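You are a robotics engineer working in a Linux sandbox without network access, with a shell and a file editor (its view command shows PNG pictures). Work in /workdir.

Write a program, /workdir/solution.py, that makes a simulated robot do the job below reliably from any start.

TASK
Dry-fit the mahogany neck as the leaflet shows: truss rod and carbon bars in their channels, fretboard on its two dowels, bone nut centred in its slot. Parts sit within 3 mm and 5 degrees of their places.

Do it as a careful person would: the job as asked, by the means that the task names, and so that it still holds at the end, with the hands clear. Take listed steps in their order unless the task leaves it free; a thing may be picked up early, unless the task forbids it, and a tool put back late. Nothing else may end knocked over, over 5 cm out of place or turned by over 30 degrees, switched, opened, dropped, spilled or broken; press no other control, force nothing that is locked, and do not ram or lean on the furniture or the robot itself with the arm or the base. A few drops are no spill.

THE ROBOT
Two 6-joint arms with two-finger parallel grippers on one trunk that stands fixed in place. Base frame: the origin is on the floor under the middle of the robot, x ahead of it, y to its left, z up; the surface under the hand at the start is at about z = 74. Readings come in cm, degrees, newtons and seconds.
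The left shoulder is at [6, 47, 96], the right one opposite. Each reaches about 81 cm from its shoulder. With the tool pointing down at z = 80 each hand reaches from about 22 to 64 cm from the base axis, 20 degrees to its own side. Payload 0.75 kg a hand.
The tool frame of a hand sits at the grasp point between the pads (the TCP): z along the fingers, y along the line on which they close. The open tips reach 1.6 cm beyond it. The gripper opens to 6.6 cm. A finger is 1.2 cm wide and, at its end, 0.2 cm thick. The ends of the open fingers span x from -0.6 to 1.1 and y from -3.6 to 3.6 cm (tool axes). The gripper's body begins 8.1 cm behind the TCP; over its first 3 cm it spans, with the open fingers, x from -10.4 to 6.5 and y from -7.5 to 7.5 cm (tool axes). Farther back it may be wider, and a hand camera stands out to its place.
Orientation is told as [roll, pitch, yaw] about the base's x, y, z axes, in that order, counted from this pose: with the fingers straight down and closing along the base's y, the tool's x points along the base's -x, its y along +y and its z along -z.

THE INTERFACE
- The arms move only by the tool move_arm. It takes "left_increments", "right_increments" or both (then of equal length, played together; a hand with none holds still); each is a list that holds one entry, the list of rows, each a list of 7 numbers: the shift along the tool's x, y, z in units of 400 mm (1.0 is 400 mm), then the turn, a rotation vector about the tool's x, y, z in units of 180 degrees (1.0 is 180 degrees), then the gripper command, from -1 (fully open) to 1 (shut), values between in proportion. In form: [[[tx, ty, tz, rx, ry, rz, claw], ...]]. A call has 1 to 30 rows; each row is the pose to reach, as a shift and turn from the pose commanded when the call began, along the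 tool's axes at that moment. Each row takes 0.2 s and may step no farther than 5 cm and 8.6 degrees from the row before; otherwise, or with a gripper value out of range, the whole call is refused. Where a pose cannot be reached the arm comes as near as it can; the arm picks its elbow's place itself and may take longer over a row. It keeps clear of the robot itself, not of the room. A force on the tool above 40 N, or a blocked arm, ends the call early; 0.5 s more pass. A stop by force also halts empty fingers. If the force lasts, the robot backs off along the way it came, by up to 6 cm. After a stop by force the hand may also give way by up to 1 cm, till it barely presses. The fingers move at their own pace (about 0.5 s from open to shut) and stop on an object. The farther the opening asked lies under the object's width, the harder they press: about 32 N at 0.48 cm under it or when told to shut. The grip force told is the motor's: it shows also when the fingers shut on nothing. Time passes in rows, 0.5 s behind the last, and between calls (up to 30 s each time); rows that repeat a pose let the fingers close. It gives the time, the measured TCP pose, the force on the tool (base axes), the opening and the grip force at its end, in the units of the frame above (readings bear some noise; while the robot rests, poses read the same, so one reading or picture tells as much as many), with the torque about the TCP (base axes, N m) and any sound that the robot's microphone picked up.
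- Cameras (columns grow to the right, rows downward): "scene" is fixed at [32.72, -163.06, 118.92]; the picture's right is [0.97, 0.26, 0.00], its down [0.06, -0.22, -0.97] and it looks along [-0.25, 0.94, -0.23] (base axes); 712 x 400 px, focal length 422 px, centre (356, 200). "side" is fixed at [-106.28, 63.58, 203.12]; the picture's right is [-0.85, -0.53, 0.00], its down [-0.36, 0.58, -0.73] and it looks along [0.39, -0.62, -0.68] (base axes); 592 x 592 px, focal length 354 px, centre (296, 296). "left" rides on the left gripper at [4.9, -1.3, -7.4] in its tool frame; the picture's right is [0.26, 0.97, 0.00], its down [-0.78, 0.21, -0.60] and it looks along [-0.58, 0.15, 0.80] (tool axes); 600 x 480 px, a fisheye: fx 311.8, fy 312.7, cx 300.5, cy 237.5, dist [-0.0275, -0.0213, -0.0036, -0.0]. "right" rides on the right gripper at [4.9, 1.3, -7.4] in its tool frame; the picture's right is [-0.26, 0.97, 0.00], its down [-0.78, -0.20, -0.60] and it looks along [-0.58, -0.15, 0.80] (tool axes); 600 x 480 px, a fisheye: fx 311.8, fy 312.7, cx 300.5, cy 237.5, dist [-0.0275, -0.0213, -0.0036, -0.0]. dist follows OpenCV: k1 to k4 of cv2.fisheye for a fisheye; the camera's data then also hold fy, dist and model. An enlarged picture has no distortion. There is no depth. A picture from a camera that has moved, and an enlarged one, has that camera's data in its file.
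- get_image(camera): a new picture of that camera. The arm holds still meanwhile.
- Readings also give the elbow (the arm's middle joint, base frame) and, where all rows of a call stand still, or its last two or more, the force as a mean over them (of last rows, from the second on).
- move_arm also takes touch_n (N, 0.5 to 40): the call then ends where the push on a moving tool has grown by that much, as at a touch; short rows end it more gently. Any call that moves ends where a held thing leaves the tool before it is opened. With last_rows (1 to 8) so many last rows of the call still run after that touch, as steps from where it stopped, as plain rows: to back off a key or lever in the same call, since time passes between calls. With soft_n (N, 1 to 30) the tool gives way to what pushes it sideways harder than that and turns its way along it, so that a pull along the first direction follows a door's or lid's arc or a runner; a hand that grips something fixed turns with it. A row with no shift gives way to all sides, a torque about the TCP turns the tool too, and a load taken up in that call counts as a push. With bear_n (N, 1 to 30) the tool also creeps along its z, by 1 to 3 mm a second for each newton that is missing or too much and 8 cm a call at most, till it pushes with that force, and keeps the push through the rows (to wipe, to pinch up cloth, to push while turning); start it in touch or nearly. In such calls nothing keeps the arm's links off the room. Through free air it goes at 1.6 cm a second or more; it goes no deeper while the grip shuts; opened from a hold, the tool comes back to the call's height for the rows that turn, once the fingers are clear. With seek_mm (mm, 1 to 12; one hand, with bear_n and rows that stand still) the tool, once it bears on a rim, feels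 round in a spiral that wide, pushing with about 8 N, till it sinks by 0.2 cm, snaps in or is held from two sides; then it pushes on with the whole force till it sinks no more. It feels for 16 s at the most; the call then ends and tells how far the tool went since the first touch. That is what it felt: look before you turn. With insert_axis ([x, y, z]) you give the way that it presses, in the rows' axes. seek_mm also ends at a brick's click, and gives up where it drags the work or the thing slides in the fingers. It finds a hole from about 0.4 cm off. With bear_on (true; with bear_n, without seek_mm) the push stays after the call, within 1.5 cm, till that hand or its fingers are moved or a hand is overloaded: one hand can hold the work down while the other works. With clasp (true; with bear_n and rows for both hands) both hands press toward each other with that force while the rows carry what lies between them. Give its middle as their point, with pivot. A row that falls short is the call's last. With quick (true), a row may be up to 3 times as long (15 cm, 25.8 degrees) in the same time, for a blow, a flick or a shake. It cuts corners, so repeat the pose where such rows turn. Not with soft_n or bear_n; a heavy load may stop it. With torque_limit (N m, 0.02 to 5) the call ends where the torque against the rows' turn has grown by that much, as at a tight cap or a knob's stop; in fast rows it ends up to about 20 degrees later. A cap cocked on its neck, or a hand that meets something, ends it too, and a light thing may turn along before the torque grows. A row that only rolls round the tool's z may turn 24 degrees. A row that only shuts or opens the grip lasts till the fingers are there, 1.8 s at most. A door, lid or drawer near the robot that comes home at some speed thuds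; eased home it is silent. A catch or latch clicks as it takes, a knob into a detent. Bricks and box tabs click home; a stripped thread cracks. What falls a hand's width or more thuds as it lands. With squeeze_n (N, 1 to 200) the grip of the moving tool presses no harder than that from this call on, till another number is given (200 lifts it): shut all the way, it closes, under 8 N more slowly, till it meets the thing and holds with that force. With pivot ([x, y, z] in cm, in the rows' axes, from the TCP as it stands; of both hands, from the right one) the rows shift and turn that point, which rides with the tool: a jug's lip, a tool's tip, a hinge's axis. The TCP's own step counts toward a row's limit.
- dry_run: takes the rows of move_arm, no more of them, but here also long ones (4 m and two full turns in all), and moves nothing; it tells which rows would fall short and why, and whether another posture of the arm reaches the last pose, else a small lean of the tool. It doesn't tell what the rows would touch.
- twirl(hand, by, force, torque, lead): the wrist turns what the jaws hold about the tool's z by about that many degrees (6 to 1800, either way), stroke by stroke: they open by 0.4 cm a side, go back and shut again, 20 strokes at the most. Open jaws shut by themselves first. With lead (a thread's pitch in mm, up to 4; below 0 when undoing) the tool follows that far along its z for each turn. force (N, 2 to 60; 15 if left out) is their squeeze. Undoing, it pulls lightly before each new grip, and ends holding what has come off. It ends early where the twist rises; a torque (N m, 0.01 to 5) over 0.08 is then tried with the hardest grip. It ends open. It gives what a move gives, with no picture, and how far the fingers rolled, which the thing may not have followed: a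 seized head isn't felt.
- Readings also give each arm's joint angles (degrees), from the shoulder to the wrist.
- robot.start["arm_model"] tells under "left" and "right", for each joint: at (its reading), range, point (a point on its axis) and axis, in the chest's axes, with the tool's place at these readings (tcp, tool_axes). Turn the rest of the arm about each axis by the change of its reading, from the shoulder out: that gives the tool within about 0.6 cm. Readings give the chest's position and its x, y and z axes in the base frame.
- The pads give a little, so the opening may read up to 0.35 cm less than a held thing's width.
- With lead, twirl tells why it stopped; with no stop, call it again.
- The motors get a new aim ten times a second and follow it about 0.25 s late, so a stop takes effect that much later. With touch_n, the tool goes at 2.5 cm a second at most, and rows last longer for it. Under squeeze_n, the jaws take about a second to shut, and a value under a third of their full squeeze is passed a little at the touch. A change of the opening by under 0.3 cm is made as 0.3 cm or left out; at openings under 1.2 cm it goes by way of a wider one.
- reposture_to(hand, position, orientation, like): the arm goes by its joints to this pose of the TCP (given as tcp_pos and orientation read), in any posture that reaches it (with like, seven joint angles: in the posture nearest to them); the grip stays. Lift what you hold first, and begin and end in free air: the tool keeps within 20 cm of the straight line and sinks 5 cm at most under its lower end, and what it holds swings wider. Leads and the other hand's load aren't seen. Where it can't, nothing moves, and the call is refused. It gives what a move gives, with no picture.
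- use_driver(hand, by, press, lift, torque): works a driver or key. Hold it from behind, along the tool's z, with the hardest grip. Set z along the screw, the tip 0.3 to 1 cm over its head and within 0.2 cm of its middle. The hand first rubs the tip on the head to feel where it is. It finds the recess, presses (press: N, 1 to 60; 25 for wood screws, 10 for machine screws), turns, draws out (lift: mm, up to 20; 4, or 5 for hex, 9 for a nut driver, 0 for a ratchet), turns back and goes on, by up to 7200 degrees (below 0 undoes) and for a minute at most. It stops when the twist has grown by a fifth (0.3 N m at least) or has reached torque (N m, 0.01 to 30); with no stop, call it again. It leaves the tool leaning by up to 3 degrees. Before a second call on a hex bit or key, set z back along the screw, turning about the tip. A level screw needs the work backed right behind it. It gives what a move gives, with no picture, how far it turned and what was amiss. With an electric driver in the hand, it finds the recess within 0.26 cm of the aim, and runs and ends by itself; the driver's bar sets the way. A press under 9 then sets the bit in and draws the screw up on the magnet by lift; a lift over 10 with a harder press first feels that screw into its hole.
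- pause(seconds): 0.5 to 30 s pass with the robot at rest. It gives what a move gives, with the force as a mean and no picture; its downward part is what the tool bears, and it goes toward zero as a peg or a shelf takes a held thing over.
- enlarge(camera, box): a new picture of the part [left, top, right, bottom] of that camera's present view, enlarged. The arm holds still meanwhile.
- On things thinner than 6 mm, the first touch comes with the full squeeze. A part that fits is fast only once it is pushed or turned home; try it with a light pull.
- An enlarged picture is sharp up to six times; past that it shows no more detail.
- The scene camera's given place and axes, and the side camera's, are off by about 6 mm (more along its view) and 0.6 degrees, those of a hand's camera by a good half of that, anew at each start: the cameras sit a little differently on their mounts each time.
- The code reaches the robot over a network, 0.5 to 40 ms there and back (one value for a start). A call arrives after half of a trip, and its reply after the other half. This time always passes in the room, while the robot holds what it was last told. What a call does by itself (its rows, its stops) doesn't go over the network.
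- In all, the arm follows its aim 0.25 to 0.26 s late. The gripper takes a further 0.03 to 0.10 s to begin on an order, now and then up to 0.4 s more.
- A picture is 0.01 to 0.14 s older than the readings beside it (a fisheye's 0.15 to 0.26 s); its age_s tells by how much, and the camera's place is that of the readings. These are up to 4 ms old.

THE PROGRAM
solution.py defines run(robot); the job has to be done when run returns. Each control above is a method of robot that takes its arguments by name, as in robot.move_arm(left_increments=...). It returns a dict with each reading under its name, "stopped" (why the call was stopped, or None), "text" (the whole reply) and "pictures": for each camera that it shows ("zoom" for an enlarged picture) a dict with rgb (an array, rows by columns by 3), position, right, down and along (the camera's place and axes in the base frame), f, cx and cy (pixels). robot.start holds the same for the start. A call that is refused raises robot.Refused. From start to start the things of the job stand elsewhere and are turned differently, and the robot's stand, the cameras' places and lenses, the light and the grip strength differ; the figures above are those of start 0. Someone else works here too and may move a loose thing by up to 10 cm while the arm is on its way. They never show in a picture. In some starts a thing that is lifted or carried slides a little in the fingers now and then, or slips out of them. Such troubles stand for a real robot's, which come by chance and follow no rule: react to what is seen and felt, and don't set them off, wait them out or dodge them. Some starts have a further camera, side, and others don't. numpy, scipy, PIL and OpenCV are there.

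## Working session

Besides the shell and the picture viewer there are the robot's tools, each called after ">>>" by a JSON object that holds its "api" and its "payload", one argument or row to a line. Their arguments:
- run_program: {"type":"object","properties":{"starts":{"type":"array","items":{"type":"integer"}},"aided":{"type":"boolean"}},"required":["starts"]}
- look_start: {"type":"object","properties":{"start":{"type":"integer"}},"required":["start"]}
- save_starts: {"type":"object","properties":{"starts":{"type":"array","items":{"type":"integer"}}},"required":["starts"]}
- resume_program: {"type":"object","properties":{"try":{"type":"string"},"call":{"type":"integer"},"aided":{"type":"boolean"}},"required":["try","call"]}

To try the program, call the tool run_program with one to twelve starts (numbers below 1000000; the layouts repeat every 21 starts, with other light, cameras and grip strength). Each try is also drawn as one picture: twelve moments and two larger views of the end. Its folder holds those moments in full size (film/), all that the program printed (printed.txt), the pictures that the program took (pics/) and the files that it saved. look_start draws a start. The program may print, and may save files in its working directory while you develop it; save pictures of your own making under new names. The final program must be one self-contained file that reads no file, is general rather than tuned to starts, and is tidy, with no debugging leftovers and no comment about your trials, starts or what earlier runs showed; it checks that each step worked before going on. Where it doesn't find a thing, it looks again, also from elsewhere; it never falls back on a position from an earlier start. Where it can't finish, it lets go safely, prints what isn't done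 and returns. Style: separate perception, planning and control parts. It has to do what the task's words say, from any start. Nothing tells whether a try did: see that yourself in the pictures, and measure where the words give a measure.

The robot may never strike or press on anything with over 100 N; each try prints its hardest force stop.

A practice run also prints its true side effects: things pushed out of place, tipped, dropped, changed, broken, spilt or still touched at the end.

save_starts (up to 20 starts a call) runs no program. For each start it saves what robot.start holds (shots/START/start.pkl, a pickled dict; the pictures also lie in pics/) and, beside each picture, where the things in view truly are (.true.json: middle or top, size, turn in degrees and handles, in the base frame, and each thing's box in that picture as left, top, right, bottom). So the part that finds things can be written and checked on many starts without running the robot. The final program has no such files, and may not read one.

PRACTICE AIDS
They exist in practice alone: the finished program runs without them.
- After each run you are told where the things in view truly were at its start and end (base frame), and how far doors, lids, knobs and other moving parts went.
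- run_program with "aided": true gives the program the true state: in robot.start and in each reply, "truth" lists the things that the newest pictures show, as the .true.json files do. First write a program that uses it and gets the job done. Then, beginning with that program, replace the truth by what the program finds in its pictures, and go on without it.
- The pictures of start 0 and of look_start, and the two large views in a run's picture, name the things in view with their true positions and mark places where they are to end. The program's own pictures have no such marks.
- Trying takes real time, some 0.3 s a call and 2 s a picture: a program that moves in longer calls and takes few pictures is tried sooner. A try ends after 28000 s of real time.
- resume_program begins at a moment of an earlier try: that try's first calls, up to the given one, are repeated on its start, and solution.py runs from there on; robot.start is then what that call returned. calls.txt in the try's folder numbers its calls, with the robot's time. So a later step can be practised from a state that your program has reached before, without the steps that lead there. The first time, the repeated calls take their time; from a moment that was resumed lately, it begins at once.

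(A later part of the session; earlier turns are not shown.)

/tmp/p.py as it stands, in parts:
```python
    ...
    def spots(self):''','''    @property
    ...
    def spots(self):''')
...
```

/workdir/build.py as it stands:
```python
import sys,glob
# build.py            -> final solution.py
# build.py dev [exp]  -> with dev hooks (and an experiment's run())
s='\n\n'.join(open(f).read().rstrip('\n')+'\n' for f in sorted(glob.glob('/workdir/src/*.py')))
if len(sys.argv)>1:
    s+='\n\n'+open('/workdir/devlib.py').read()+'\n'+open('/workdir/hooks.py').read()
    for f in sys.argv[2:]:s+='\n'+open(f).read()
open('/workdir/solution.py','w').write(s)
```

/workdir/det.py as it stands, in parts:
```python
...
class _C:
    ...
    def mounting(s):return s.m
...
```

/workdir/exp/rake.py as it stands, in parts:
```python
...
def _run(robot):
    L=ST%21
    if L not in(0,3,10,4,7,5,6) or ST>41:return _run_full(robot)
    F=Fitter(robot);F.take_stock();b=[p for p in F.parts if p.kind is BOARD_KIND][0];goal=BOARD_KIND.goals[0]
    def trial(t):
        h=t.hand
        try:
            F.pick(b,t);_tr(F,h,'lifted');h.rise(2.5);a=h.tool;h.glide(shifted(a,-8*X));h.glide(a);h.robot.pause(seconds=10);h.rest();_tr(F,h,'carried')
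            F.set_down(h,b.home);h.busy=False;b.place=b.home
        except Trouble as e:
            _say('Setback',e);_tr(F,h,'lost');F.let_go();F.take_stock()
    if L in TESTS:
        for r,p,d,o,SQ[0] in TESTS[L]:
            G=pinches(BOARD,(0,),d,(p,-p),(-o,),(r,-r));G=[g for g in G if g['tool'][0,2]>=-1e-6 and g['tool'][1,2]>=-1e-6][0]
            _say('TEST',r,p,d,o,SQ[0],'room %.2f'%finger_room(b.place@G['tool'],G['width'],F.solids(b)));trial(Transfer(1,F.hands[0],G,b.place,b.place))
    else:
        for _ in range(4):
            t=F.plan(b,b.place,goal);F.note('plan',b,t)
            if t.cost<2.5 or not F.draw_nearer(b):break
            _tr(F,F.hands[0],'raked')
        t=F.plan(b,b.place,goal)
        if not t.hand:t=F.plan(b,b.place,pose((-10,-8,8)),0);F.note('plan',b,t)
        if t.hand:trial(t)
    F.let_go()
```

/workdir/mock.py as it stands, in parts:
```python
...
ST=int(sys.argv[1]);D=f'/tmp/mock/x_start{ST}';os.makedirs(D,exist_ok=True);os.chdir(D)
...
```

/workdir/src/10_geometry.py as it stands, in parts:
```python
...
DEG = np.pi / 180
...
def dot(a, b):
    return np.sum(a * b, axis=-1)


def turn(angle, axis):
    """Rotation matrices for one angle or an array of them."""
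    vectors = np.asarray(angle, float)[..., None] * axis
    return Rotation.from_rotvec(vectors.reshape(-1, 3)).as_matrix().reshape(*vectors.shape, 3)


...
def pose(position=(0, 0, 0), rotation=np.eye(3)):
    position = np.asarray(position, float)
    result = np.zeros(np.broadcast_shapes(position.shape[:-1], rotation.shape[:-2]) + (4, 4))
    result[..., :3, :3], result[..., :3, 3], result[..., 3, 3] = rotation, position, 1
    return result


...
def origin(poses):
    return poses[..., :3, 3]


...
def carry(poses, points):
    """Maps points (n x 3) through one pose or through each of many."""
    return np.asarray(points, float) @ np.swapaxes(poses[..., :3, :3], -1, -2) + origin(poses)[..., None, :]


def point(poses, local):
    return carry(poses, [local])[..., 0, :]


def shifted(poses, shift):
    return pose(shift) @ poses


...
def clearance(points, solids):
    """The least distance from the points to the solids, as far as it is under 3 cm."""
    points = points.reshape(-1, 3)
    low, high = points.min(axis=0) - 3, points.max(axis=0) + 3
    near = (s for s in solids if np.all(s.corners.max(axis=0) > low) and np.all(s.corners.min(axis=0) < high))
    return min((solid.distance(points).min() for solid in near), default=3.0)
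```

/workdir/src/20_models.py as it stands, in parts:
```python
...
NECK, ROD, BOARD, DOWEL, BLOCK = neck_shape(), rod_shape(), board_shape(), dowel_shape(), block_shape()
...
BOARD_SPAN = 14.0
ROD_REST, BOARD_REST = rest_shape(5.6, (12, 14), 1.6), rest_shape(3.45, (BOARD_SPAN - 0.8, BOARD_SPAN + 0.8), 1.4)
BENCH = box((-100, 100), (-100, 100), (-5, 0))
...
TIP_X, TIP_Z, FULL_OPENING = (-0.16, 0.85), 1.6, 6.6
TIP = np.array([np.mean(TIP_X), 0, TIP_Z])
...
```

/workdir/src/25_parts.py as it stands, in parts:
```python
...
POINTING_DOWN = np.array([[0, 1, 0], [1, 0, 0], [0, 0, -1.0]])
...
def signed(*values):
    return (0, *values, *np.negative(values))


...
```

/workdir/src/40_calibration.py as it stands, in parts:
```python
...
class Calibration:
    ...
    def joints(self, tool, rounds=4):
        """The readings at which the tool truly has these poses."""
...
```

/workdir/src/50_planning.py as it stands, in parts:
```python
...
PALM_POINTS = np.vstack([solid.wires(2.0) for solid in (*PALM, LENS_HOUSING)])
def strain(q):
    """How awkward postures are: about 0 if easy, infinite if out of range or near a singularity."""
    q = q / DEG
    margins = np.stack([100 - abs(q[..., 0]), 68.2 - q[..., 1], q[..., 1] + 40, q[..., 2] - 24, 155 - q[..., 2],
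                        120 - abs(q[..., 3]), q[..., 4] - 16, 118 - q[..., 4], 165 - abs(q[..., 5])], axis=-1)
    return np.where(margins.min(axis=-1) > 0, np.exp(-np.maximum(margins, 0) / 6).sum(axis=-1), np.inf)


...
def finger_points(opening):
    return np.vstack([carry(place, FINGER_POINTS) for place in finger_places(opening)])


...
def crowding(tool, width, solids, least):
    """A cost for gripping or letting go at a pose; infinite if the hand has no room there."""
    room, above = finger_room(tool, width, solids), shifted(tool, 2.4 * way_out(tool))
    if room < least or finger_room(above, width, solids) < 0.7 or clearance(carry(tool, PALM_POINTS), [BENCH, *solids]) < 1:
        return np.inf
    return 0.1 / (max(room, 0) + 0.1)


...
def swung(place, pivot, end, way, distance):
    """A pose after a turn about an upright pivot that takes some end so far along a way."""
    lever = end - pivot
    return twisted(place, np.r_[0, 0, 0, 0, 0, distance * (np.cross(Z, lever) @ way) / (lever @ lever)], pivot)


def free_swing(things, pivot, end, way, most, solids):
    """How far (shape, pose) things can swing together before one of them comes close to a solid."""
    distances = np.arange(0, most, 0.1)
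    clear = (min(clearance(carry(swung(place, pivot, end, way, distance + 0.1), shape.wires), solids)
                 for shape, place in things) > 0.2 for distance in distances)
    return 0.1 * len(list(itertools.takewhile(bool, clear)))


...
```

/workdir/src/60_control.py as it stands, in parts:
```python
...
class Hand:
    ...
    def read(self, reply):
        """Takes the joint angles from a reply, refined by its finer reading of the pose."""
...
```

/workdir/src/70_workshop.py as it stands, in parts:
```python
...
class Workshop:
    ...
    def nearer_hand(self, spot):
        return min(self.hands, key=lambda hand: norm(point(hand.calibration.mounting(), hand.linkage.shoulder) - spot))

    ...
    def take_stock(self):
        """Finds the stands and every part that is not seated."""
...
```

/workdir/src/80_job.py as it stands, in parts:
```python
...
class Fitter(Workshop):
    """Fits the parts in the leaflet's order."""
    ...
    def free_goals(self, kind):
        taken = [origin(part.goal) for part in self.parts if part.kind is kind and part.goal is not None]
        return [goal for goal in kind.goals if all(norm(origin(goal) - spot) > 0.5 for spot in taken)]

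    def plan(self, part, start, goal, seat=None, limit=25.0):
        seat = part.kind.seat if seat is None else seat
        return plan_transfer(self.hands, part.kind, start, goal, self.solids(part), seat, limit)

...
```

```bash
cd /workdir; cat src/60_control*
```

```text
# ======================================================================================================
# Control: moves a hand in spite of its soft, sticky joints, and takes its pictures
# ======================================================================================================
class Hand:
    """One arm with its gripper and camera. Each joint has some play from friction, and a stiffness in N cm."""
    PLAY = np.array([0.22, 0.75, 0.4, 0.2, 0.12, 0.25]) * DEG
    STIFFNESS = np.array([10, 28, 23, 3, 11, 2]) * 1000.0

    def __init__(self, robot, side):
        start = robot.start
        self.robot, self.side = robot, side
        self.linkage = Linkage(start["arm_model"][side], np.array(start["chest position"]))
        self.calibration = Calibration(self.linkage, np.eye(4))
        self.read(start)
        self.command = self.linkage.forward(self.q)
        self.claw = -1.0
        self.bias = np.array([0, -0.55, 0.2, 0, -0.2, 0]) * DEG
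        self.held, self.busy, self.partner, self.adrift = None, False, None, False
        self.told_mount = inverse(self.command) @ View(start["pictures"][side]).reported
        self.mount = self.told_mount

    def read(self, reply):
        """Takes the joint angles from a reply, refined by its finer reading of the pose."""
        side = self.side
        q = np.array(reply[f"{side}_joint angles"])[JOINTS] * DEG * self.linkage.signs
        turned = Rotation.from_euler("xyz", reply[f"{side}_orientation"], degrees=True).as_matrix()
        told, tool = pose(reply[f"{side}_tcp_pos"], turned @ np.diag([-1.0, 1, -1])), self.linkage.forward(q)
        weights = 1 / spread(0.008, 0.04)
        slopes = np.vstack([self.linkage.jacobian(q) * weights[:, None], np.eye(6) * weights[-1]])
        misses = np.r_[twist_between(tool, told, origin(tool)) * weights, np.zeros(6)]
        self.q = q + np.linalg.lstsq(slopes, misses, rcond=None)[0]
        self.opening, self.squeeze = reply[f"{side}_grip_width"], reply[f"{side}_grasp_force"]

    @property
    def tool(self):
        return self.calibration.tool(self.q)

    def send(self, commands, claws=None, **limit):
        """Plays commanded poses (base frame), with rows put in where a step would be too long.

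        A stop is a setback, unless a limit on the force is given.
        """
        rows, last = [], self.command
        for command, claw in zip(commands, [self.claw] * len(commands) if claws is None else claws):
            rows += [(step, claw) for step in between(last, command, 4.5, 8 * DEG)]
            last = command
        for first in range(0, len(rows), 30):
            poses, grips = zip(*rows[first:first + 30])
            steps = inverse(self.command) @ np.array(poses)
            table = np.column_stack([origin(steps) / 40, rotvec(steps[:, :3, :3]) / np.pi, grips])
            reply = self.robot.move_arm(**{f"{self.side}_increments": [table.tolist()]}, **limit)
            self.command, self.claw = poses[-1], grips[-1]
            self.read(reply)
            self.partner.read(reply)
            halt = reply["stopped"] or next((key for key in reply if "out of reach" in key), None)
            if halt:
                self.note("halt", self, reply)
                self.command, self.adrift = self.linkage.forward(self.q), True
                if limit:
                    return
                raise Trouble(f"the {self.side} arm stopped: {halt}")

    def follow(self, path, free=True):
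        """Moves through joint readings, leading each joint by its sag and its friction."""
        commands, last, heading = [], self.q, np.zeros(6)
        for q in path:
            heading = np.clip(heading + (q - last) / (0.15 * DEG), -1, 1)
            commands.append(q + self.bias + heading * self.PLAY)
            last = q
        self.send(self.linkage.forward(np.array(commands)))
        if free and self.adrift:
            self.command, self.adrift = self.linkage.forward(commands[-1] + self.q - path[-1]), False
        elif free:
            self.bias += np.clip(path[-1] - self.q, -DEG, DEG) * 0.7

    def glide(self, goal, step=1.5, pivot=None, free=True):
        """Moves the tool in a straight line."""
        self.follow(self.calibration.joints(between(self.tool, goal, step, 4 * DEG, pivot)), free)

    def rise(self, height, up=Z):
        """Draws the tool back in a straight line, slowly at first, as far as the arm can follow."""
        steps = np.minimum(np.cumsum(np.minimum(0.15 * 2.0 ** np.arange(16), 1.5)), height)
        path = self.calibration.joints(shifted(self.tool, np.outer(np.unique(steps), up)))
        self.follow(path, free=False)

    def nudge(self, shifts, **limit):
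        """Plays plain shifts from the present command; unlike turns, they leave the wrist's joints at rest."""
        self.send(shifted(self.command, np.array(shifts) @ self.calibration.mounting()[:3, :3]), **limit)

    def slide(self, shift):
        """Nudges the tool on till it has truly moved by a small shift."""
        goal, way = origin(self.tool) + shift, unit(shift)
        for _ in range(6):
            rest = (goal - origin(self.tool)) @ way
            if rest < 0.06:
                return
            self.nudge(np.outer((0.5, 1), min(rest, 0.25) * way))

    def push(self, depth, force):
        """Goes straight down, by no more than the depth, till it pushes with the force."""
        self.nudge(np.outer(np.linspace(0, depth, 26)[1:], -Z), touch_n=force)

    def sink(self, spot, depth, across, sway, most, gate=0.0):
        """Wiggles a spot of the tool down from free air by a depth, and returns how far it got.

        While it sticks, the push grows up to the most, but only once it has sunk past the gate. Soft joints would turn
        a plain shift into a slanting push, so each one is led by as much as it gives under a straight one.
        """
        axes, linkage = self.calibration.mounting()[:3, :3], self.linkage
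        lever = (spot - origin(self.tool)) @ axes
        give = linkage.jacobian(self.q).T @ np.r_[-Z, np.cross(lever, -Z)] / self.STIFFNESS
        local, aim, force = point(inverse(self.tool), spot), self.command, 0.0
        self.nudge(np.outer(np.arange(1, 6) * 0.1, -Z))
        sunk = spot[2] - point(self.tool, local)[2]
        while sunk < depth - 0.1 and force <= (most if sunk > gate else 3):
            loaded = linkage.forward(linkage.inverse(shifted(aim, -sunk * Z)) + force * give)
            self.send(shifted(loaded, wiggle(across, min(0.3, depth - sunk + 0.05), sway) @ axes), touch_n=40)
            before, sunk = sunk, spot[2] - point(self.tool, local)[2]
            self.note("sank", force, point(self.tool, local) - spot)
            force += (sunk < before + 0.06) * (3 + 0.3 * force)
        self.send([shifted(aim, -sunk * Z)] * 2)
        return sunk

    def settle(self, marks, targets, slack, up=Z, tries=36, first=1):
        """Lands again and again in the same way, correcting its aim ever less, till points of the tool meet their targets."""
        back = self.calibration.mounting()[:3, :3].T
        aside = back.T @ np.cross(Z, unit(origin(self.command) - self.linkage.shoulder))
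        path = np.array([rise * up - off * aside for rise, off in
                         ((1.2, 0.1), (2.4, 0.6), (2.4, 0.6), (1.6, 0.3), (0.8, 0), (0.4, 0), (0.2, 0), (0, 0))])
        for attempt in range(tries):
            tool = self.tool
            misses = (targets - carry(tool, marks)) / slack
            self.note("land", attempt, misses * slack)
            if attempt >= first and abs(misses).max() < 1 + 0.07 * attempt:
                return
            slopes = point_slopes(carry(tool, marks) - origin(tool)) / np.ravel(slack)[:, None]
            damping = np.diag(spread(1.0, 0.25) ** -2)
            twist = np.linalg.solve(slopes.T @ slopes + damping, slopes.T @ misses.ravel())
            twist *= 1 if attempt < 2 or abs(misses * slack).max() > 0.7 else max(0.3, 1 / attempt)
            aim = twisted(self.command, (twist.reshape(2, 3) @ back.T).ravel(), origin(self.command))
            self.send(shifted(aim, path @ back.T))
        raise Trouble(f"the {self.side} hand does not come to its place")

    def note(self, *what):
        pass

    def rest(self):
        self.send([self.command] * 2)

    def grip(self, opening):
        claw = float(np.clip(1 - 2 * opening / FULL_OPENING, -1, 1))
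        if claw != self.claw:
            self.send([self.command] * 4, [claw] * 4)

    def picture(self, box=None):
        """A view, placed by the calibration; with a box, an enlarged one."""
        reply = self.robot.enlarge(camera=self.side, box=box) if box else self.robot.get_image(camera=self.side)
        view = View(reply["pictures"]["zoom" if box else self.side])
        view.q = self.q = self.linkage.inverse(view.reported @ inverse(self.told_mount))
        view.fingers = [solid.at(inverse(self.mount)) for solid in finger_solids(self.opening)]
        view.place = self.calibration.tool(view.q) @ self.mount
        return view

    def zoom(self, wide, spot, radius):
        """Enlarges the part of the wide view that shows so many cm around a spot."""
        half = float(np.clip(radius * wide.focal / norm(spot - wide.eye), 50, 150))
        centre = np.clip(wide.pixels(spot), half, (wide.width - half, wide.height - half))
        return self.picture([*map(float, centre - half), *map(float, centre + half)])
```

```bash
cd /workdir; export OPENBLAS_NUM_THREADS=1; cat > exp/dbgtouch.py <<'E'
_pt=plan_touch
def plan_touch(hands,spots,solids,room,onward):
    leans = np.array([turn(heading * DEG, Z) @ POINTING_DOWN @ turn(pitch * DEG, Y) for heading in range(0, 360, 15) for pitch in signed(15, 30, 40, 48, 54)])
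    corners = TIP - np.outer(np.sign(np.round(leans[:, 2, 0], 3)), X) * np.ptp(TIP_X) / 2
    tools = np.concatenate([pose(spot - dot(leans, corners[:, None]), leans) for spot in spots])
    costs = np.array([strain(hand.calibration.joints(tools, rounds=1)) for hand in hands]) + 8 * (1 + tools[:, 2, 2])
    print('spots',np.round(spots[0],1),'finite',np.isfinite(costs).sum(axis=1),'min',costs.min(axis=1).round(2))
    for h,i in list(zip(*np.unravel_index(np.argsort(costs, axis=None)[:np.isfinite(costs).sum()], costs.shape)))[:4]:
        t=tools[i];palms = carry(shifted(t, np.outer((0, 1), onward)), PALM_POINTS).reshape(-1, 3)
        print('  ',h,t[:3,2].round(2),'room %.2f palm %.2f'%(clearance(carry(t, finger_points(0)), solids),clearance(palms, [BENCH, *solids])))
    return _pt(hands,spots,solids,room,onward)
E
for s in 4 7 5 6 1 2 16 17; do echo == $s; python3 - <<E
import json,numpy as np
L=json.load(open('exp/layouts.json'))['$s'];b=np.array(L['fretboard'][0]);r=np.array(L['board rest']);print('neck',L['neck'],'board',b[:3,3].round(1),'yaw %.0f'%np.degrees(np.arctan2(b[1,0],b[0,0])),'rest',r[:3,3].round(1))
E
done; timeout 100 python3 mock.py 4 exp/rake.py exp/dbgtouch.py 2>&1 | grep -v "^ *File\|^    " | head -20 | cut -c1-200
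```

```text
== 4
neck [58.0, -10.4] board [15.1 -9.2  1.7] yaw 5 rest [15.1 -9.2  0. ]
== 7
neck [63.0, -15.4] board [ 11.9 -13.2   1.7] yaw 4 rest [ 11.9 -13.2   0. ]
== 5
neck [58.0, -15.4] board [11.5 -6.5  1.7] yaw 0 rest [11.5 -6.5  0. ]
== 6
neck [53.0, 4.6] board [11.1 -6.6  1.7] yaw -1 rest [11.1 -6.6  0. ]
== 1
neck [53.0, 4.6] board [11.9  1.9  1.7] yaw -2 rest [11.9  1.9  0. ]
== 2
neck [58.0, -15.4] board [ 9.8 -8.5  1.7] yaw 0 rest [ 9.8 -8.5  0. ]
== 16
neck [58.0, -20.4] board [10.1  1.1  1.7] yaw 1 rest [10.1  1.1  0. ]
== 17
neck [58.0, -15.4] board [10.7 -3.2  1.7] yaw 3 rest [10.7 -3.2  0. ]
[  1 c0 0s] plan fretboard NONE
spots [ 19.3 -18.9   1.5] finite [1 0] min [4.97  inf]
   0 [ 0.81 -0.   -0.59] room -0.16 palm -0.81
Traceback (most recent call last):
Trouble: no hand can reach there
```

```bash
cd /workdir; export OPENBLAS_NUM_THREADS=1; grep -n "PALM\b\|^PALM\|^FINGER\|LENS_HOUSING\|^TIP\|BOARD_REST\|BOARD_SPAN\|^BOARD\|def board_half" -A0 src/20_models.py | cut -c1-200; sed -n '/^FINGER/,/^def finger_solids/p' src/20_models.py; cat > exp/dbgtouch.py <<'E'
def plan_touch(hands,spots,solids,room,onward):
    h=hands[0];spot=spots[0];print(spot,h.side)
    for heading in (0,90,105,120,270,285,300):
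      for pitch in (40,48,54,60,-40,-48,-54,-60):
        R=turn(heading * DEG, Z) @ POINTING_DOWN @ turn(pitch * DEG, Y)
        if R[0,2]<0.5:continue
        c=TIP-np.sign(R[2,0])*X*np.ptp(TIP_X)/2;t=pose(spot-R@c,R);q=h.calibration.joints(t,rounds=1)
        palms = carry(shifted(t, np.outer((0, 1), onward)), PALM_POINTS).reshape(-1, 3)
        print(heading,pitch,R[:,2].round(2),'xup %.1f'%R[2,0],(q/DEG).round(0),'%.2f'%strain(q),'room %.2f palm %.2f'%(clearance(carry(t, finger_points(0)), solids),clearance(palms, [BENCH, *solids])))
    sys.exit()
E
timeout 100 python3 mock.py 4 exp/rake.py exp/dbgtouch.py 2>&1 | grep -v "^ *File\|^    " | head -40 | cut -c1-200
```

```text
157:BOARD_LENGTH, SCALE_LENGTH = 47.0, 63.6
158:BOARD_Y = NUT_SLOT[0] - BOARD_LENGTH / 2
--
161:def board_half_width(y):
--
218:BOARD_SPAN = 14.0
219:ROD_REST, BOARD_REST = rest_shape(5.6, (12, 14), 1.6), rest_shape(3.45, (BOARD_SPAN - 0.8, BOARD_SPAN + 0.8), 1.4)
--
237:TIP_X, TIP_Z, FULL_OPENING = (-0.16, 0.85), 1.6, 6.6
238:TIP = np.array([np.mean(TIP_X), 0, TIP_Z])
239:FINGER = (Solid([(x, y, z) for xs, ys, z in ((TIP_X, (0, 0.16), TIP_Z), ((-1.55, 1.7), (0.33, 2.0), -2.6))
--
243:PALM = (box((-3.2, 2.6), (-7.5, 7.5), (-11, -8.1)), box((-3.8, 3.8), (-3.8, 3.8), (-21, -11)),
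--
245:LENS_HOUSING = box((2.6, 6.5), (-2.8, 2.8), (-10.5, -7.0))
FINGER = (Solid([(x, y, z) for xs, ys, z in ((TIP_X, (0, 0.16), TIP_Z), ((-1.55, 1.7), (0.33, 2.0), -2.6))
                 for x in xs for y in ys]),
          Solid([(x, y, z) for xs, ys, z in (((-1.55, 1.7), (0.33, 2.0), -2.6), ((-2.3, 2.9), (0.5, 2.7), -4.6),
                                             ((-3.2, 2.6), (0.8, 2.9), -8.1)) for x in xs for y in ys]))
PALM = (box((-3.2, 2.6), (-7.5, 7.5), (-11, -8.1)), box((-3.8, 3.8), (-3.8, 3.8), (-21, -11)),
        box((-10.4, -3), (-2.6, 2.6), (-14.5, -9.5)))
LENS_HOUSING = box((2.6, 6.5), (-2.8, 2.8), (-10.5, -7.0))
OTHER_SIDE = pose(rotation=np.diag([1.0, -1, 1]))


def finger_places(opening):
    return pose((0, opening / 2, 0)), OTHER_SIDE @ pose((0, opening / 2, 0))


def finger_solids(opening):
[  1 c0 0s] plan fretboard NONE
[ 19.34 -18.87   1.5 ] right
90 -40 [ 0.64 -0.   -0.77] xup -0.6 [ 17.  82.  11. -14.  49.  23.] inf room 0.02 palm 2.43
90 -48 [ 0.74 -0.   -0.67] xup -0.7 [ 18.  71.  38. -29.  27.  38.] inf room -0.04 palm 1.15
90 -54 [ 0.81 -0.   -0.59] xup -0.8 [ 18.  68.  47. -51.  19.  60.] inf room -0.08 palm 0.94
90 -60 [ 0.87 -0.   -0.5 ] xup -0.9 [ 18.  67.  52. -85.  16.  94.] inf room -0.16 palm -0.44
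105 -40 [ 0.62  0.17 -0.77] xup -0.6 [14. 78. 20.  1. 42. -2.] inf room 0.00 palm 2.43
105 -48 [ 0.72  0.19 -0.67] xup -0.7 [14. 69. 43.  3. 21. -3.] inf room -0.06 palm 1.13
105 -54 [ 0.78  0.21 -0.59] xup -0.8 [14. 66. 51.  7.  9. -8.] inf room -0.10 palm 0.87
105 -60 [ 0.84  0.22 -0.5 ] xup -0.9 [  14.   66.   56.  148.    2. -148.] inf room -0.16 palm -0.44
120 -40 [ 0.56  0.32 -0.77] xup -0.6 [ 11.  82.  11.  16.  50. -26.] inf room 0.00 palm 2.43
120 -48 [ 0.64  0.37 -0.67] xup -0.7 [ 10.  71.  37.  32.  29. -42.] inf room -0.09 palm 1.20
120 -54 [ 0.7   0.4  -0.59] xup -0.8 [  9.  69.  46.  52.  21. -63.] inf room -0.17 palm 0.94
120 -60 [ 0.75  0.43 -0.5 ] xup -0.9 [  9.  68.  51.  83.  18. -93.] 1.66 room -0.20 palm -0.09
270 40 [ 0.64 -0.   -0.77] xup 0.6 [  17.   78.   20.  -16.   44. -155.] inf room -0.05 palm 0.32
270 48 [ 0.74 -0.   -0.67] xup 0.7 [  18.   70.   41.  -31.   26. -139.] inf room -0.11 palm -0.67
270 54 [ 0.81 -0.   -0.59] xup 0.8 [  18.   68.   49.  -55.   18. -116.] 1.67 room -0.16 palm -0.81
270 60 [ 0.87 -0.   -0.5 ] xup 0.9 [ 19.  68.  54. -90.  16. -81.] 1.90 room -0.28 palm -1.82
285 40 [ 0.62  0.17 -0.77] xup 0.6 [ 14.  74.  28.   1.  38. 178.] inf room -0.06 palm 0.32
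285 48 [ 0.72  0.19 -0.67] xup 0.7 [ 14.  68.  45.   3.  19. 176.] inf room -0.13 palm -0.67
285 54 [ 0.78  0.21 -0.59] xup 0.8 [ 14.  66.  52.   9.   7. 171.] inf room -0.16 palm -0.81
285 60 [ 0.84  0.22 -0.5 ] xup 0.9 [ 14.  66.  57. 159.   3.  20.] inf room -0.28 palm -1.82
300 40 [ 0.56  0.32 -0.77] xup 0.6 [ 10.  81.  14.  17.  48. 153.] inf room -0.06 palm 0.32
300 48 [ 0.64  0.37 -0.67] xup 0.7 [ 10.  70.  40.  34.  28. 135.] inf room -0.17 palm -0.67
300 54 [ 0.7   0.4  -0.59] xup 0.8 [  9.  68.  48.  56.  20. 113.] inf room -0.23 palm -0.81
300 60 [ 0.75  0.43 -0.5 ] xup 0.9 [ 9. 68. 52. 86. 18. 83.] 1.67 room -0.28 palm -1.82
```

```bash
cd /workdir; export OPENBLAS_NUM_THREADS=1; sed -n '/^def rest_shape/,/^BLOCK/p' src/20_models.py; grep -n "CLAMP" src/20_models.py | head -5; sed -n '/def solids/,/^$/p' src/70_workshop.py; cat > exp/far.py <<'E'
def _run(robot):
    F=Fitter(robot);F.take_stock();b=[p for p in F.parts if p.kind is BOARD_KIND][0];goal=BOARD_KIND.goals[0]
    for p in F.parts:
        if p.kind in(ROD_KIND,BAR_KIND,DOWEL_KIND):p.place=p.goal=F.free_goals(p.kind)[0]
        if p.kind is NUT_KIND and ST%21==6:p.place=None
    rest, hand = F.stands[BOARD_REST], F.nearer_hand(origin(b.place))
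    shoulder = point(hand.calibration.mounting(), hand.linkage.shoulder)
    way, along = (axis * np.sign(axis @ (shoulder - origin(rest))) for axis in rest[:3, :2].T)
    pivot, end = origin(rest) - BOARD_SPAN * along, origin(rest) + BOARD_SPAN * along
    solids=F.solids(b,BOARD_REST)
    def show(tag,pl,rs,d):
        F.stands[BOARD_REST]=rs;t=F.plan(b,pl,goal)
        if not t.hand:return '%s %.1f NONE'%(tag,d)
        T=t.grasp['tool'];return '%s %.1f c%.1f roll %.0f pitch %.0f off %.0f'%(tag,d,t.cost,np.degrees(np.arcsin(abs(T[2,1]))),np.degrees(np.arcsin(abs(T[2,0]))),abs(point(T,TIP)[1]))
    o=[show('as is',b.place,rest,0)]
    d=free_swing([(BOARD,b.place)],pivot,end,way,3.8,solids);o.append(show('rake',swung(b.place,pivot,end,way,d),rest,d))
    d=free_swing([(BOARD,b.place),(BOARD_REST,rest)],pivot,end,way,8,solids);pl,rs=(swung(x,pivot,end,way,d) for x in(b.place,rest));o.append(show('pull',pl,rs,d))
    d=free_swing([(BOARD,pl)],pivot,end,way,3.8,solids);o.append(show('+rake',swung(pl,pivot,end,way,d),rs,d))
    print(ST,hand.side,' | '.join(o));sys.exit()
E
for s in 1 2 4 5 6 7 16 17; do timeout 100 python3 mock.py $s exp/far.py 2>&1 | tail -1 | cut -c1-220; done
```

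```text
def rest_shape(half_width, spans, top):
    """Two cross bars on a low spine."""
    bars = [box((-half_width, half_width), ys, (0, top)) for ys in (spans, np.negative(spans))]
    across, middle = np.linspace(-half_width + 0.4, half_width - 0.4, 20), np.mean(spans)
    along = np.linspace(2 - middle, middle - 2, 12)
    marks = [probes(BROWN, 1, across, (-middle, middle), [1.2]),
             probes(BROWN, -1, across, np.outer((-1, 1), (middle - 2, middle + 2)).ravel(), [1.2]),
             probes(BROWN, 0.6, (-0.8, 0.8), along, [0.6]), probes(BROWN, -0.6, (-1.6, 1.6), along, [0.6])]
    solids = [*bars, box((-1.1, 1.1), (-middle, middle), (0, 0.65))]
    return Shape(solids, np.concatenate([silhouette(solid, -BLUE) for solid in solids]), [(UPRIGHT, np.vstack(marks))])


def block_shape():
    inner, outer = np.linspace(-4, 4, 9), (-5.3, 5.3)
    marks = [probes(BROWN, 1, inner, inner, [0.6]), probes(BROWN, -0.5, inner, outer, [0.6]),
             probes(BROWN, -0.5, outer, inner, [0.6])]
    return plain_shape(box((-4.5, 4.5), (-4.5, 4.5), (-1, 1)), -BLUE, np.vstack(marks))


def dowel_shape():
    heights = (-0.6, -0.2, 0.2, 0.6)
    marks = [probes(BLACK, 1, [0], [0], heights), probes(BLACK, -0.6, (-0.8, 0.8), [0], heights),
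             probes(BLACK, -0.6, [0], (-0.8, 0.8), heights), probes(BLACK, -0.3, [0], [0], (1.6, 2.0))]
    body = Solid(np.vstack([cylinder(0.3, (-0.825, 0.825), Z).corners, cylinder(0.225, (-0.9, 0.9), Z).corners]))
    stances = [(UPRIGHT, np.vstack(marks)), (turn(np.pi / 2, X), streak(BLACK, -0.9, 0.9, 0.9))]
    return Shape([body], silhouette(body, SOOT), stances, Z, gap=4.5)


def nut_shape():
    body = box((-0.25, 0.25), (-2.15, 2.15), (-0.6, 0.6))
    stances = [(attitude, streak(WHITE, -2.15, 2.15, 1.2, top)) for attitude, top in ((UPRIGHT, 0.5), (turn(np.pi / 2, Y), 0.2))]
    return Shape([body], np.concatenate([silhouette(body, PALE), creases(body)]), stances, gap=6)


NECK, ROD, BOARD, DOWEL, BLOCK = neck_shape(), rod_shape(), board_shape(), dowel_shape(), block_shape()
BAR = plain_shape(stick(0.5, (-18, 18), 0.6, 0.04), SOOT, streak(BLACK, -18, 18, 0.8))
NUT = nut_shape()
BARE_NECK = Shape(NECK.solids, NECK.edges[(NECK.edges["point"][:, 2] > CLAMP_TOP) | (abs(NECK.edges["tangent"] @ Y) > 0.7)],
                  fuzz=NECK.fuzz)
BOARD_SPAN = 14.0
ROD_REST, BOARD_REST = rest_shape(5.6, (12, 14), 1.6), rest_shape(3.45, (BOARD_SPAN - 0.8, BOARD_SPAN + 0.8), 1.4)

BENCH = box((-100, 100), (-100, 100), (-5, 0))
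HARDWARE_TRAY = [box((-20, 16), (-70, BENCH_Y[0]), (0, 2)), box((-20, 16), (-70, -40.5), (0, 4.5))]


def leaflet_solid(ends):
    """The standing leaflet, from the two ends of its foot."""
    along = unit(ends[1] - ends[0])
    back = np.cross(along, Z)
    return Solid([end + side * 1.5 * along + depth * back + z * Z for end, side in zip(ends, (-1, 1))
                  for depth, z in ((-0.3, 0), (10.5, 27.5), (15, 27.5), (22, 0))])


# The robot's own deck, in the base frame.
DECK = box((-30, 16.5), (-62, 62), (75, 84.5))

# The gripper, in its tool frame. The fingers are given shut, the one on the side of +y.
TIP_X, TIP_Z, FULL_OPENING = (-0.16, 0.85), 1.6, 6.6
TIP = np.array([np.mean(TIP_X), 0, TIP_Z])
FINGER = (Solid([(x, y, z) for xs, ys, z in ((TIP_X, (0, 0.16), TIP_Z), ((-1.55, 1.7), (0.33, 2.0), -2.6))
                 for x in xs for y in ys]),
          Solid([(x, y, z) for xs, ys, z in (((-1.55, 1.7), (0.33, 2.0), -2.6), ((-2.3, 2.9), (0.5, 2.7), -4.6),
                                             ((-3.2, 2.6), (0.8, 2.9), -8.1)) for x in xs for y in ys]))
PALM = (box((-3.2, 2.6), (-7.5, 7.5), (-11, -8.1)), box((-3.8, 3.8), (-3.8, 3.8), (-21, -11)),
        box((-10.4, -3), (-2.6, 2.6), (-14.5, -9.5)))
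LENS_HOUSING = box((2.6, 6.5), (-2.8, 2.8), (-10.5, -7.0))
OTHER_SIDE = pose(rotation=np.diag([1.0, -1, 1]))


def finger_places(opening):
    return pose((0, opening / 2, 0)), OTHER_SIDE @ pose((0, opening / 2, 0))


def finger_solids(opening):
    return [solid.at(place) for place in finger_places(opening) for solid in FINGER]


def fingertip_edges(opening):
    """The outline that the hand's own camera sees of both fingertips."""
    edges = []
    for side in (-1, 1):
        back, front = (np.array([x, side * opening / 2, TIP_Z]) for x in TIP_X)
        outer = front + (0, side * 0.162, 0)
        edges += [line(back, front, side * Y, DARK), line(front, outer, -X, DARK),
                  line(outer, outer + (0.22, side * 0.553, -1.2), -side * Y - X, DARK),
                  line(back, back + (-0.495, side * 0.125, -1.5), side * Y, DARK)]
    return np.concatenate(edges)
106:NECK_TOP, HEAD_TOP, JIG_TOP, CLAMP_TOP = 3.1, 2.34, 0.89, 2.03
114:CLAMPS = (((2.835, 4.275), (-27.08, -23.06)), ((2.28, 3.735), (7.92, 11.93)), ((-4.275, -2.835), (-27.08, -23.06)),
122:    solids += [box(xs, ys, (JIG_TOP, CLAMP_TOP)) for xs, ys in CLAMPS]
133:    edges += [rectangle(xs, ys, CLAMP_TOP - 0.02, LIGHT) for xs, ys in CLAMPS]
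216:BARE_NECK = Shape(NECK.solids, NECK.edges[(NECK.edges["point"][:, 2] > CLAMP_TOP) | (abs(NECK.edges["tangent"] @ Y) > 0.7)],
    def solids(self, *without):
        """All known bodies on the bench, but for the given parts, stands or the neck."""
        things = [(shape, place) for shape, place in ((NECK, pose()), *self.stands.items()) if shape not in without]
        things += [(part.shape, part.place) for part in self.parts if part.place is not None and part not in without]
        deck = DECK.at(self.hands[0].calibration.mounting())
        return [self.leaflet, deck, *HARDWARE_TRAY, *(solid for shape, place in things for solid in shape.solids_at(place))]

1 left as is 0.0 NONE | rake 3.8 c5.2 roll 5 pitch 45 off 4 | pull 3.5 NONE | +rake 1.6 c3.9 roll 3 pitch 38 off 3
2 right as is 0.0 NONE | rake 2.1 c3.6 roll 5 pitch 30 off 3 | pull 1.1 NONE | +rake 1.0 c3.6 roll 5 pitch 30 off 3
4 right as is 0.0 NONE | rake 3.8 NONE | pull 7.6 NONE | +rake 0.5 NONE
5 right as is 0.0 NONE | rake 3.3 NONE | pull 2.7 NONE | +rake 0.6 NONE
6 right as is 0.0 NONE | rake 2.7 NONE | pull 2.1 NONE | +rake 0.6 NONE
7 right as is 0.0 NONE | rake 3.8 NONE | pull 4.1 NONE | +rake 1.5 NONE
16 right as is 0.0 NONE | rake 3.5 c3.9 roll 5 pitch 30 off 3 | pull 1.6 NONE | +rake 1.9 c3.9 roll 5 pitch 30 off 3
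17 right as is 0.0 NONE | rake 3.4 NONE | pull 2.7 NONE | +rake 0.7 NONE
```

```bash
cd /workdir; export OPENBLAS_NUM_THREADS=1; python3 - <<'E'
s=open('exp/far.py').read()
s=s.replace("        if not t.hand:return '%s %.1f NONE'%(tag,d)\n","""        if not t.hand:
            G=BOARD_KIND.grasps;T=pl@G['tool'];st=strain(hand.calibration.joints(T,rounds=1));Tg=shifted(goal@G['tool'],.5*Z);sg=strain(hand.calibration.joints(Tg,rounds=1))
            roll=np.degrees(np.arcsin(abs(G['tool'][:,2,1])));ok=np.nonzero(np.isfinite(st))[0];so=F.solids(b)
            a=[i for i in ok if np.isfinite(crowding(T[i],G['width'][i],so,.06))];c=[i for i in a if np.isfinite(sg[i])];e=[i for i in c if np.isfinite(crowding(Tg[i],G['width'][i],so,.02))]
            m=lambda I:'%d/%.0f'%(len(I),roll[I].min() if len(I) else -1)
            return '%s %.1f NONE reach %s room %s goal %s groom %s'%(tag,d,m(ok),m(a),m(c),m(e))
""").replace("o=[show('as is',b.place,rest,0)]","o=[]")
open('exp/far.py','w').write(s)
E
for s in 4 5 6 7 17; do timeout 200 python3 mock.py $s exp/far.py 2>&1 | tail -1 | cut -c1-260; done
```

```text
4 right rake 3.8 NONE reach 0/-1 room 0/-1 goal 0/-1 groom 0/-1 | pull 7.6 NONE reach 81/11 room 11/11 goal 11/11 groom 0/-1 | +rake 0.5 NONE reach 126/9 room 23/9 goal 23/9 groom 0/-1
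5 right rake 3.3 NONE reach 244/7 room 66/7 goal 66/7 groom 0/-1 | pull 2.7 NONE reach 158/9 room 42/9 goal 42/9 groom 0/-1 | +rake 0.6 NONE reach 244/7 room 66/7 goal 66/7 groom 0/-1
6 right rake 2.7 NONE reach 21/13 room 0/-1 goal 0/-1 groom 0/-1 | pull 2.1 NONE reach 5/17 room 0/-1 goal 0/-1 groom 0/-1 | +rake 0.6 NONE reach 21/13 room 0/-1 goal 0/-1 groom 0/-1
7 right rake 3.8 NONE reach 0/-1 room 0/-1 goal 0/-1 groom 0/-1 | pull 4.1 NONE reach 0/-1 room 0/-1 goal 0/-1 groom 0/-1 | +rake 1.5 NONE reach 0/-1 room 0/-1 goal 0/-1 groom 0/-1
17 right rake 3.4 NONE reach 164/9 room 13/9 goal 13/9 groom 0/-1 | pull 2.7 NONE reach 91/11 room 12/11 goal 12/11 groom 0/-1 | +rake 0.7 NONE reach 164/9 room 13/9 goal 13/9 groom 0/-1
```

```bash
cd /workdir; export OPENBLAS_NUM_THREADS=1; sed -i 's/if L not in(0,3,10,4,7,5,6)/if L not in(0,3,10,4,7,5,6,1,2,16,17)/' exp/rake.py; for s in 1 2 5 6 16 17; do echo == $s; timeout 100 python3 mock.py $s exp/rake.py quiet 2>&1 | grep -v "^ *File\|^    " | head -5 | cut -c1-160; done
```

```text
== 1
[  1 c0 0s] plan fretboard NONE
[  2 c0 1s] plan fretboard NONE
[  3 c0 1s] plan fretboard NONE
[  4 c0 1s] plan fretboard NONE
[  5 c0 2s] plan fretboard NONE
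== 2
[  1 c0 0s] plan fretboard NONE
[  2 c0 1s] plan fretboard NONE
[  3 c0 1s] plan fretboard NONE
[  4 c0 2s] plan fretboard NONE
[  5 c0 2s] plan fretboard right cost 4.5 tip [-0.04 -0.53 -0.62] z [0.21 0.34 -0.92] y [0.97 0 0.22] q [15 68 36 19 60 95] [22 25 107 26 32 89] to (-10.00 -8.0
== 5
[  1 c0 0s] plan fretboard NONE
[  2 c0 0s] plan fretboard NONE
[  3 c0 1s] plan fretboard NONE
[  4 c0 1s] plan fretboard NONE
[  5 c0 1s] plan fretboard NONE
== 6
[  1 c0 0s] plan fretboard NONE
[  2 c0 0s] plan fretboard NONE
MOCK 6 calls 6 pics 0 t 8 seated [0, 0, 0, 0, 0, 0, 0]
== 16
[  1 c0 0s] plan fretboard NONE
[  2 c0 1s] plan fretboard NONE
[  3 c0 1s] plan fretboard NONE
[  4 c0 1s] plan fretboard NONE
[  5 c0 2s] plan fretboard NONE
== 17
[  1 c0 0s] plan fretboard NONE
[  2 c0 1s] plan fretboard NONE
[  3 c0 1s] plan fretboard NONE
[  4 c0 1s] plan fretboard NONE
[  5 c0 2s] plan fretboard NONE
```

```bash
cd /workdir; python3 build.py dev exp/rake.py; wc -l solution.py; cat brief.sh log.sh
```

```text
2504 solution.py
#!/bin/bash
# brief.sh run start : one line per step
grep -E "plan|OFFS|Setb|HALT|NOWAY|gripped|None|Trace|Error|END|seated|Not fit|inside|sank" runs/$1_start$2/out.txt | sed -E 's/^\[ *([0-9]+) c([0-9]+) [0-9]+s\] OFFSETS/ o\1/; s/^\[.*\] gripped/ g/; s/^\[.*\] inside/ in/; s/^ +(land[^s]*)?sank/ s/; s/ +sank//g; s/ tip \[.* q / q /; s/([[ (-])0\./\1./g' | cut -c1-${3:-230} | awk '/^ [ogis]/{printf "%s",$0;next}{printf "\n%s\n",$0}' | grep -v '^$'
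#!/bin/bash
# log.sh run start [from-pattern] [width]
sed -n "/${3:-plan}/,\$p" runs/$1_start$2/out.txt | grep -v "  look " | cut -c1-${4:-170}
```

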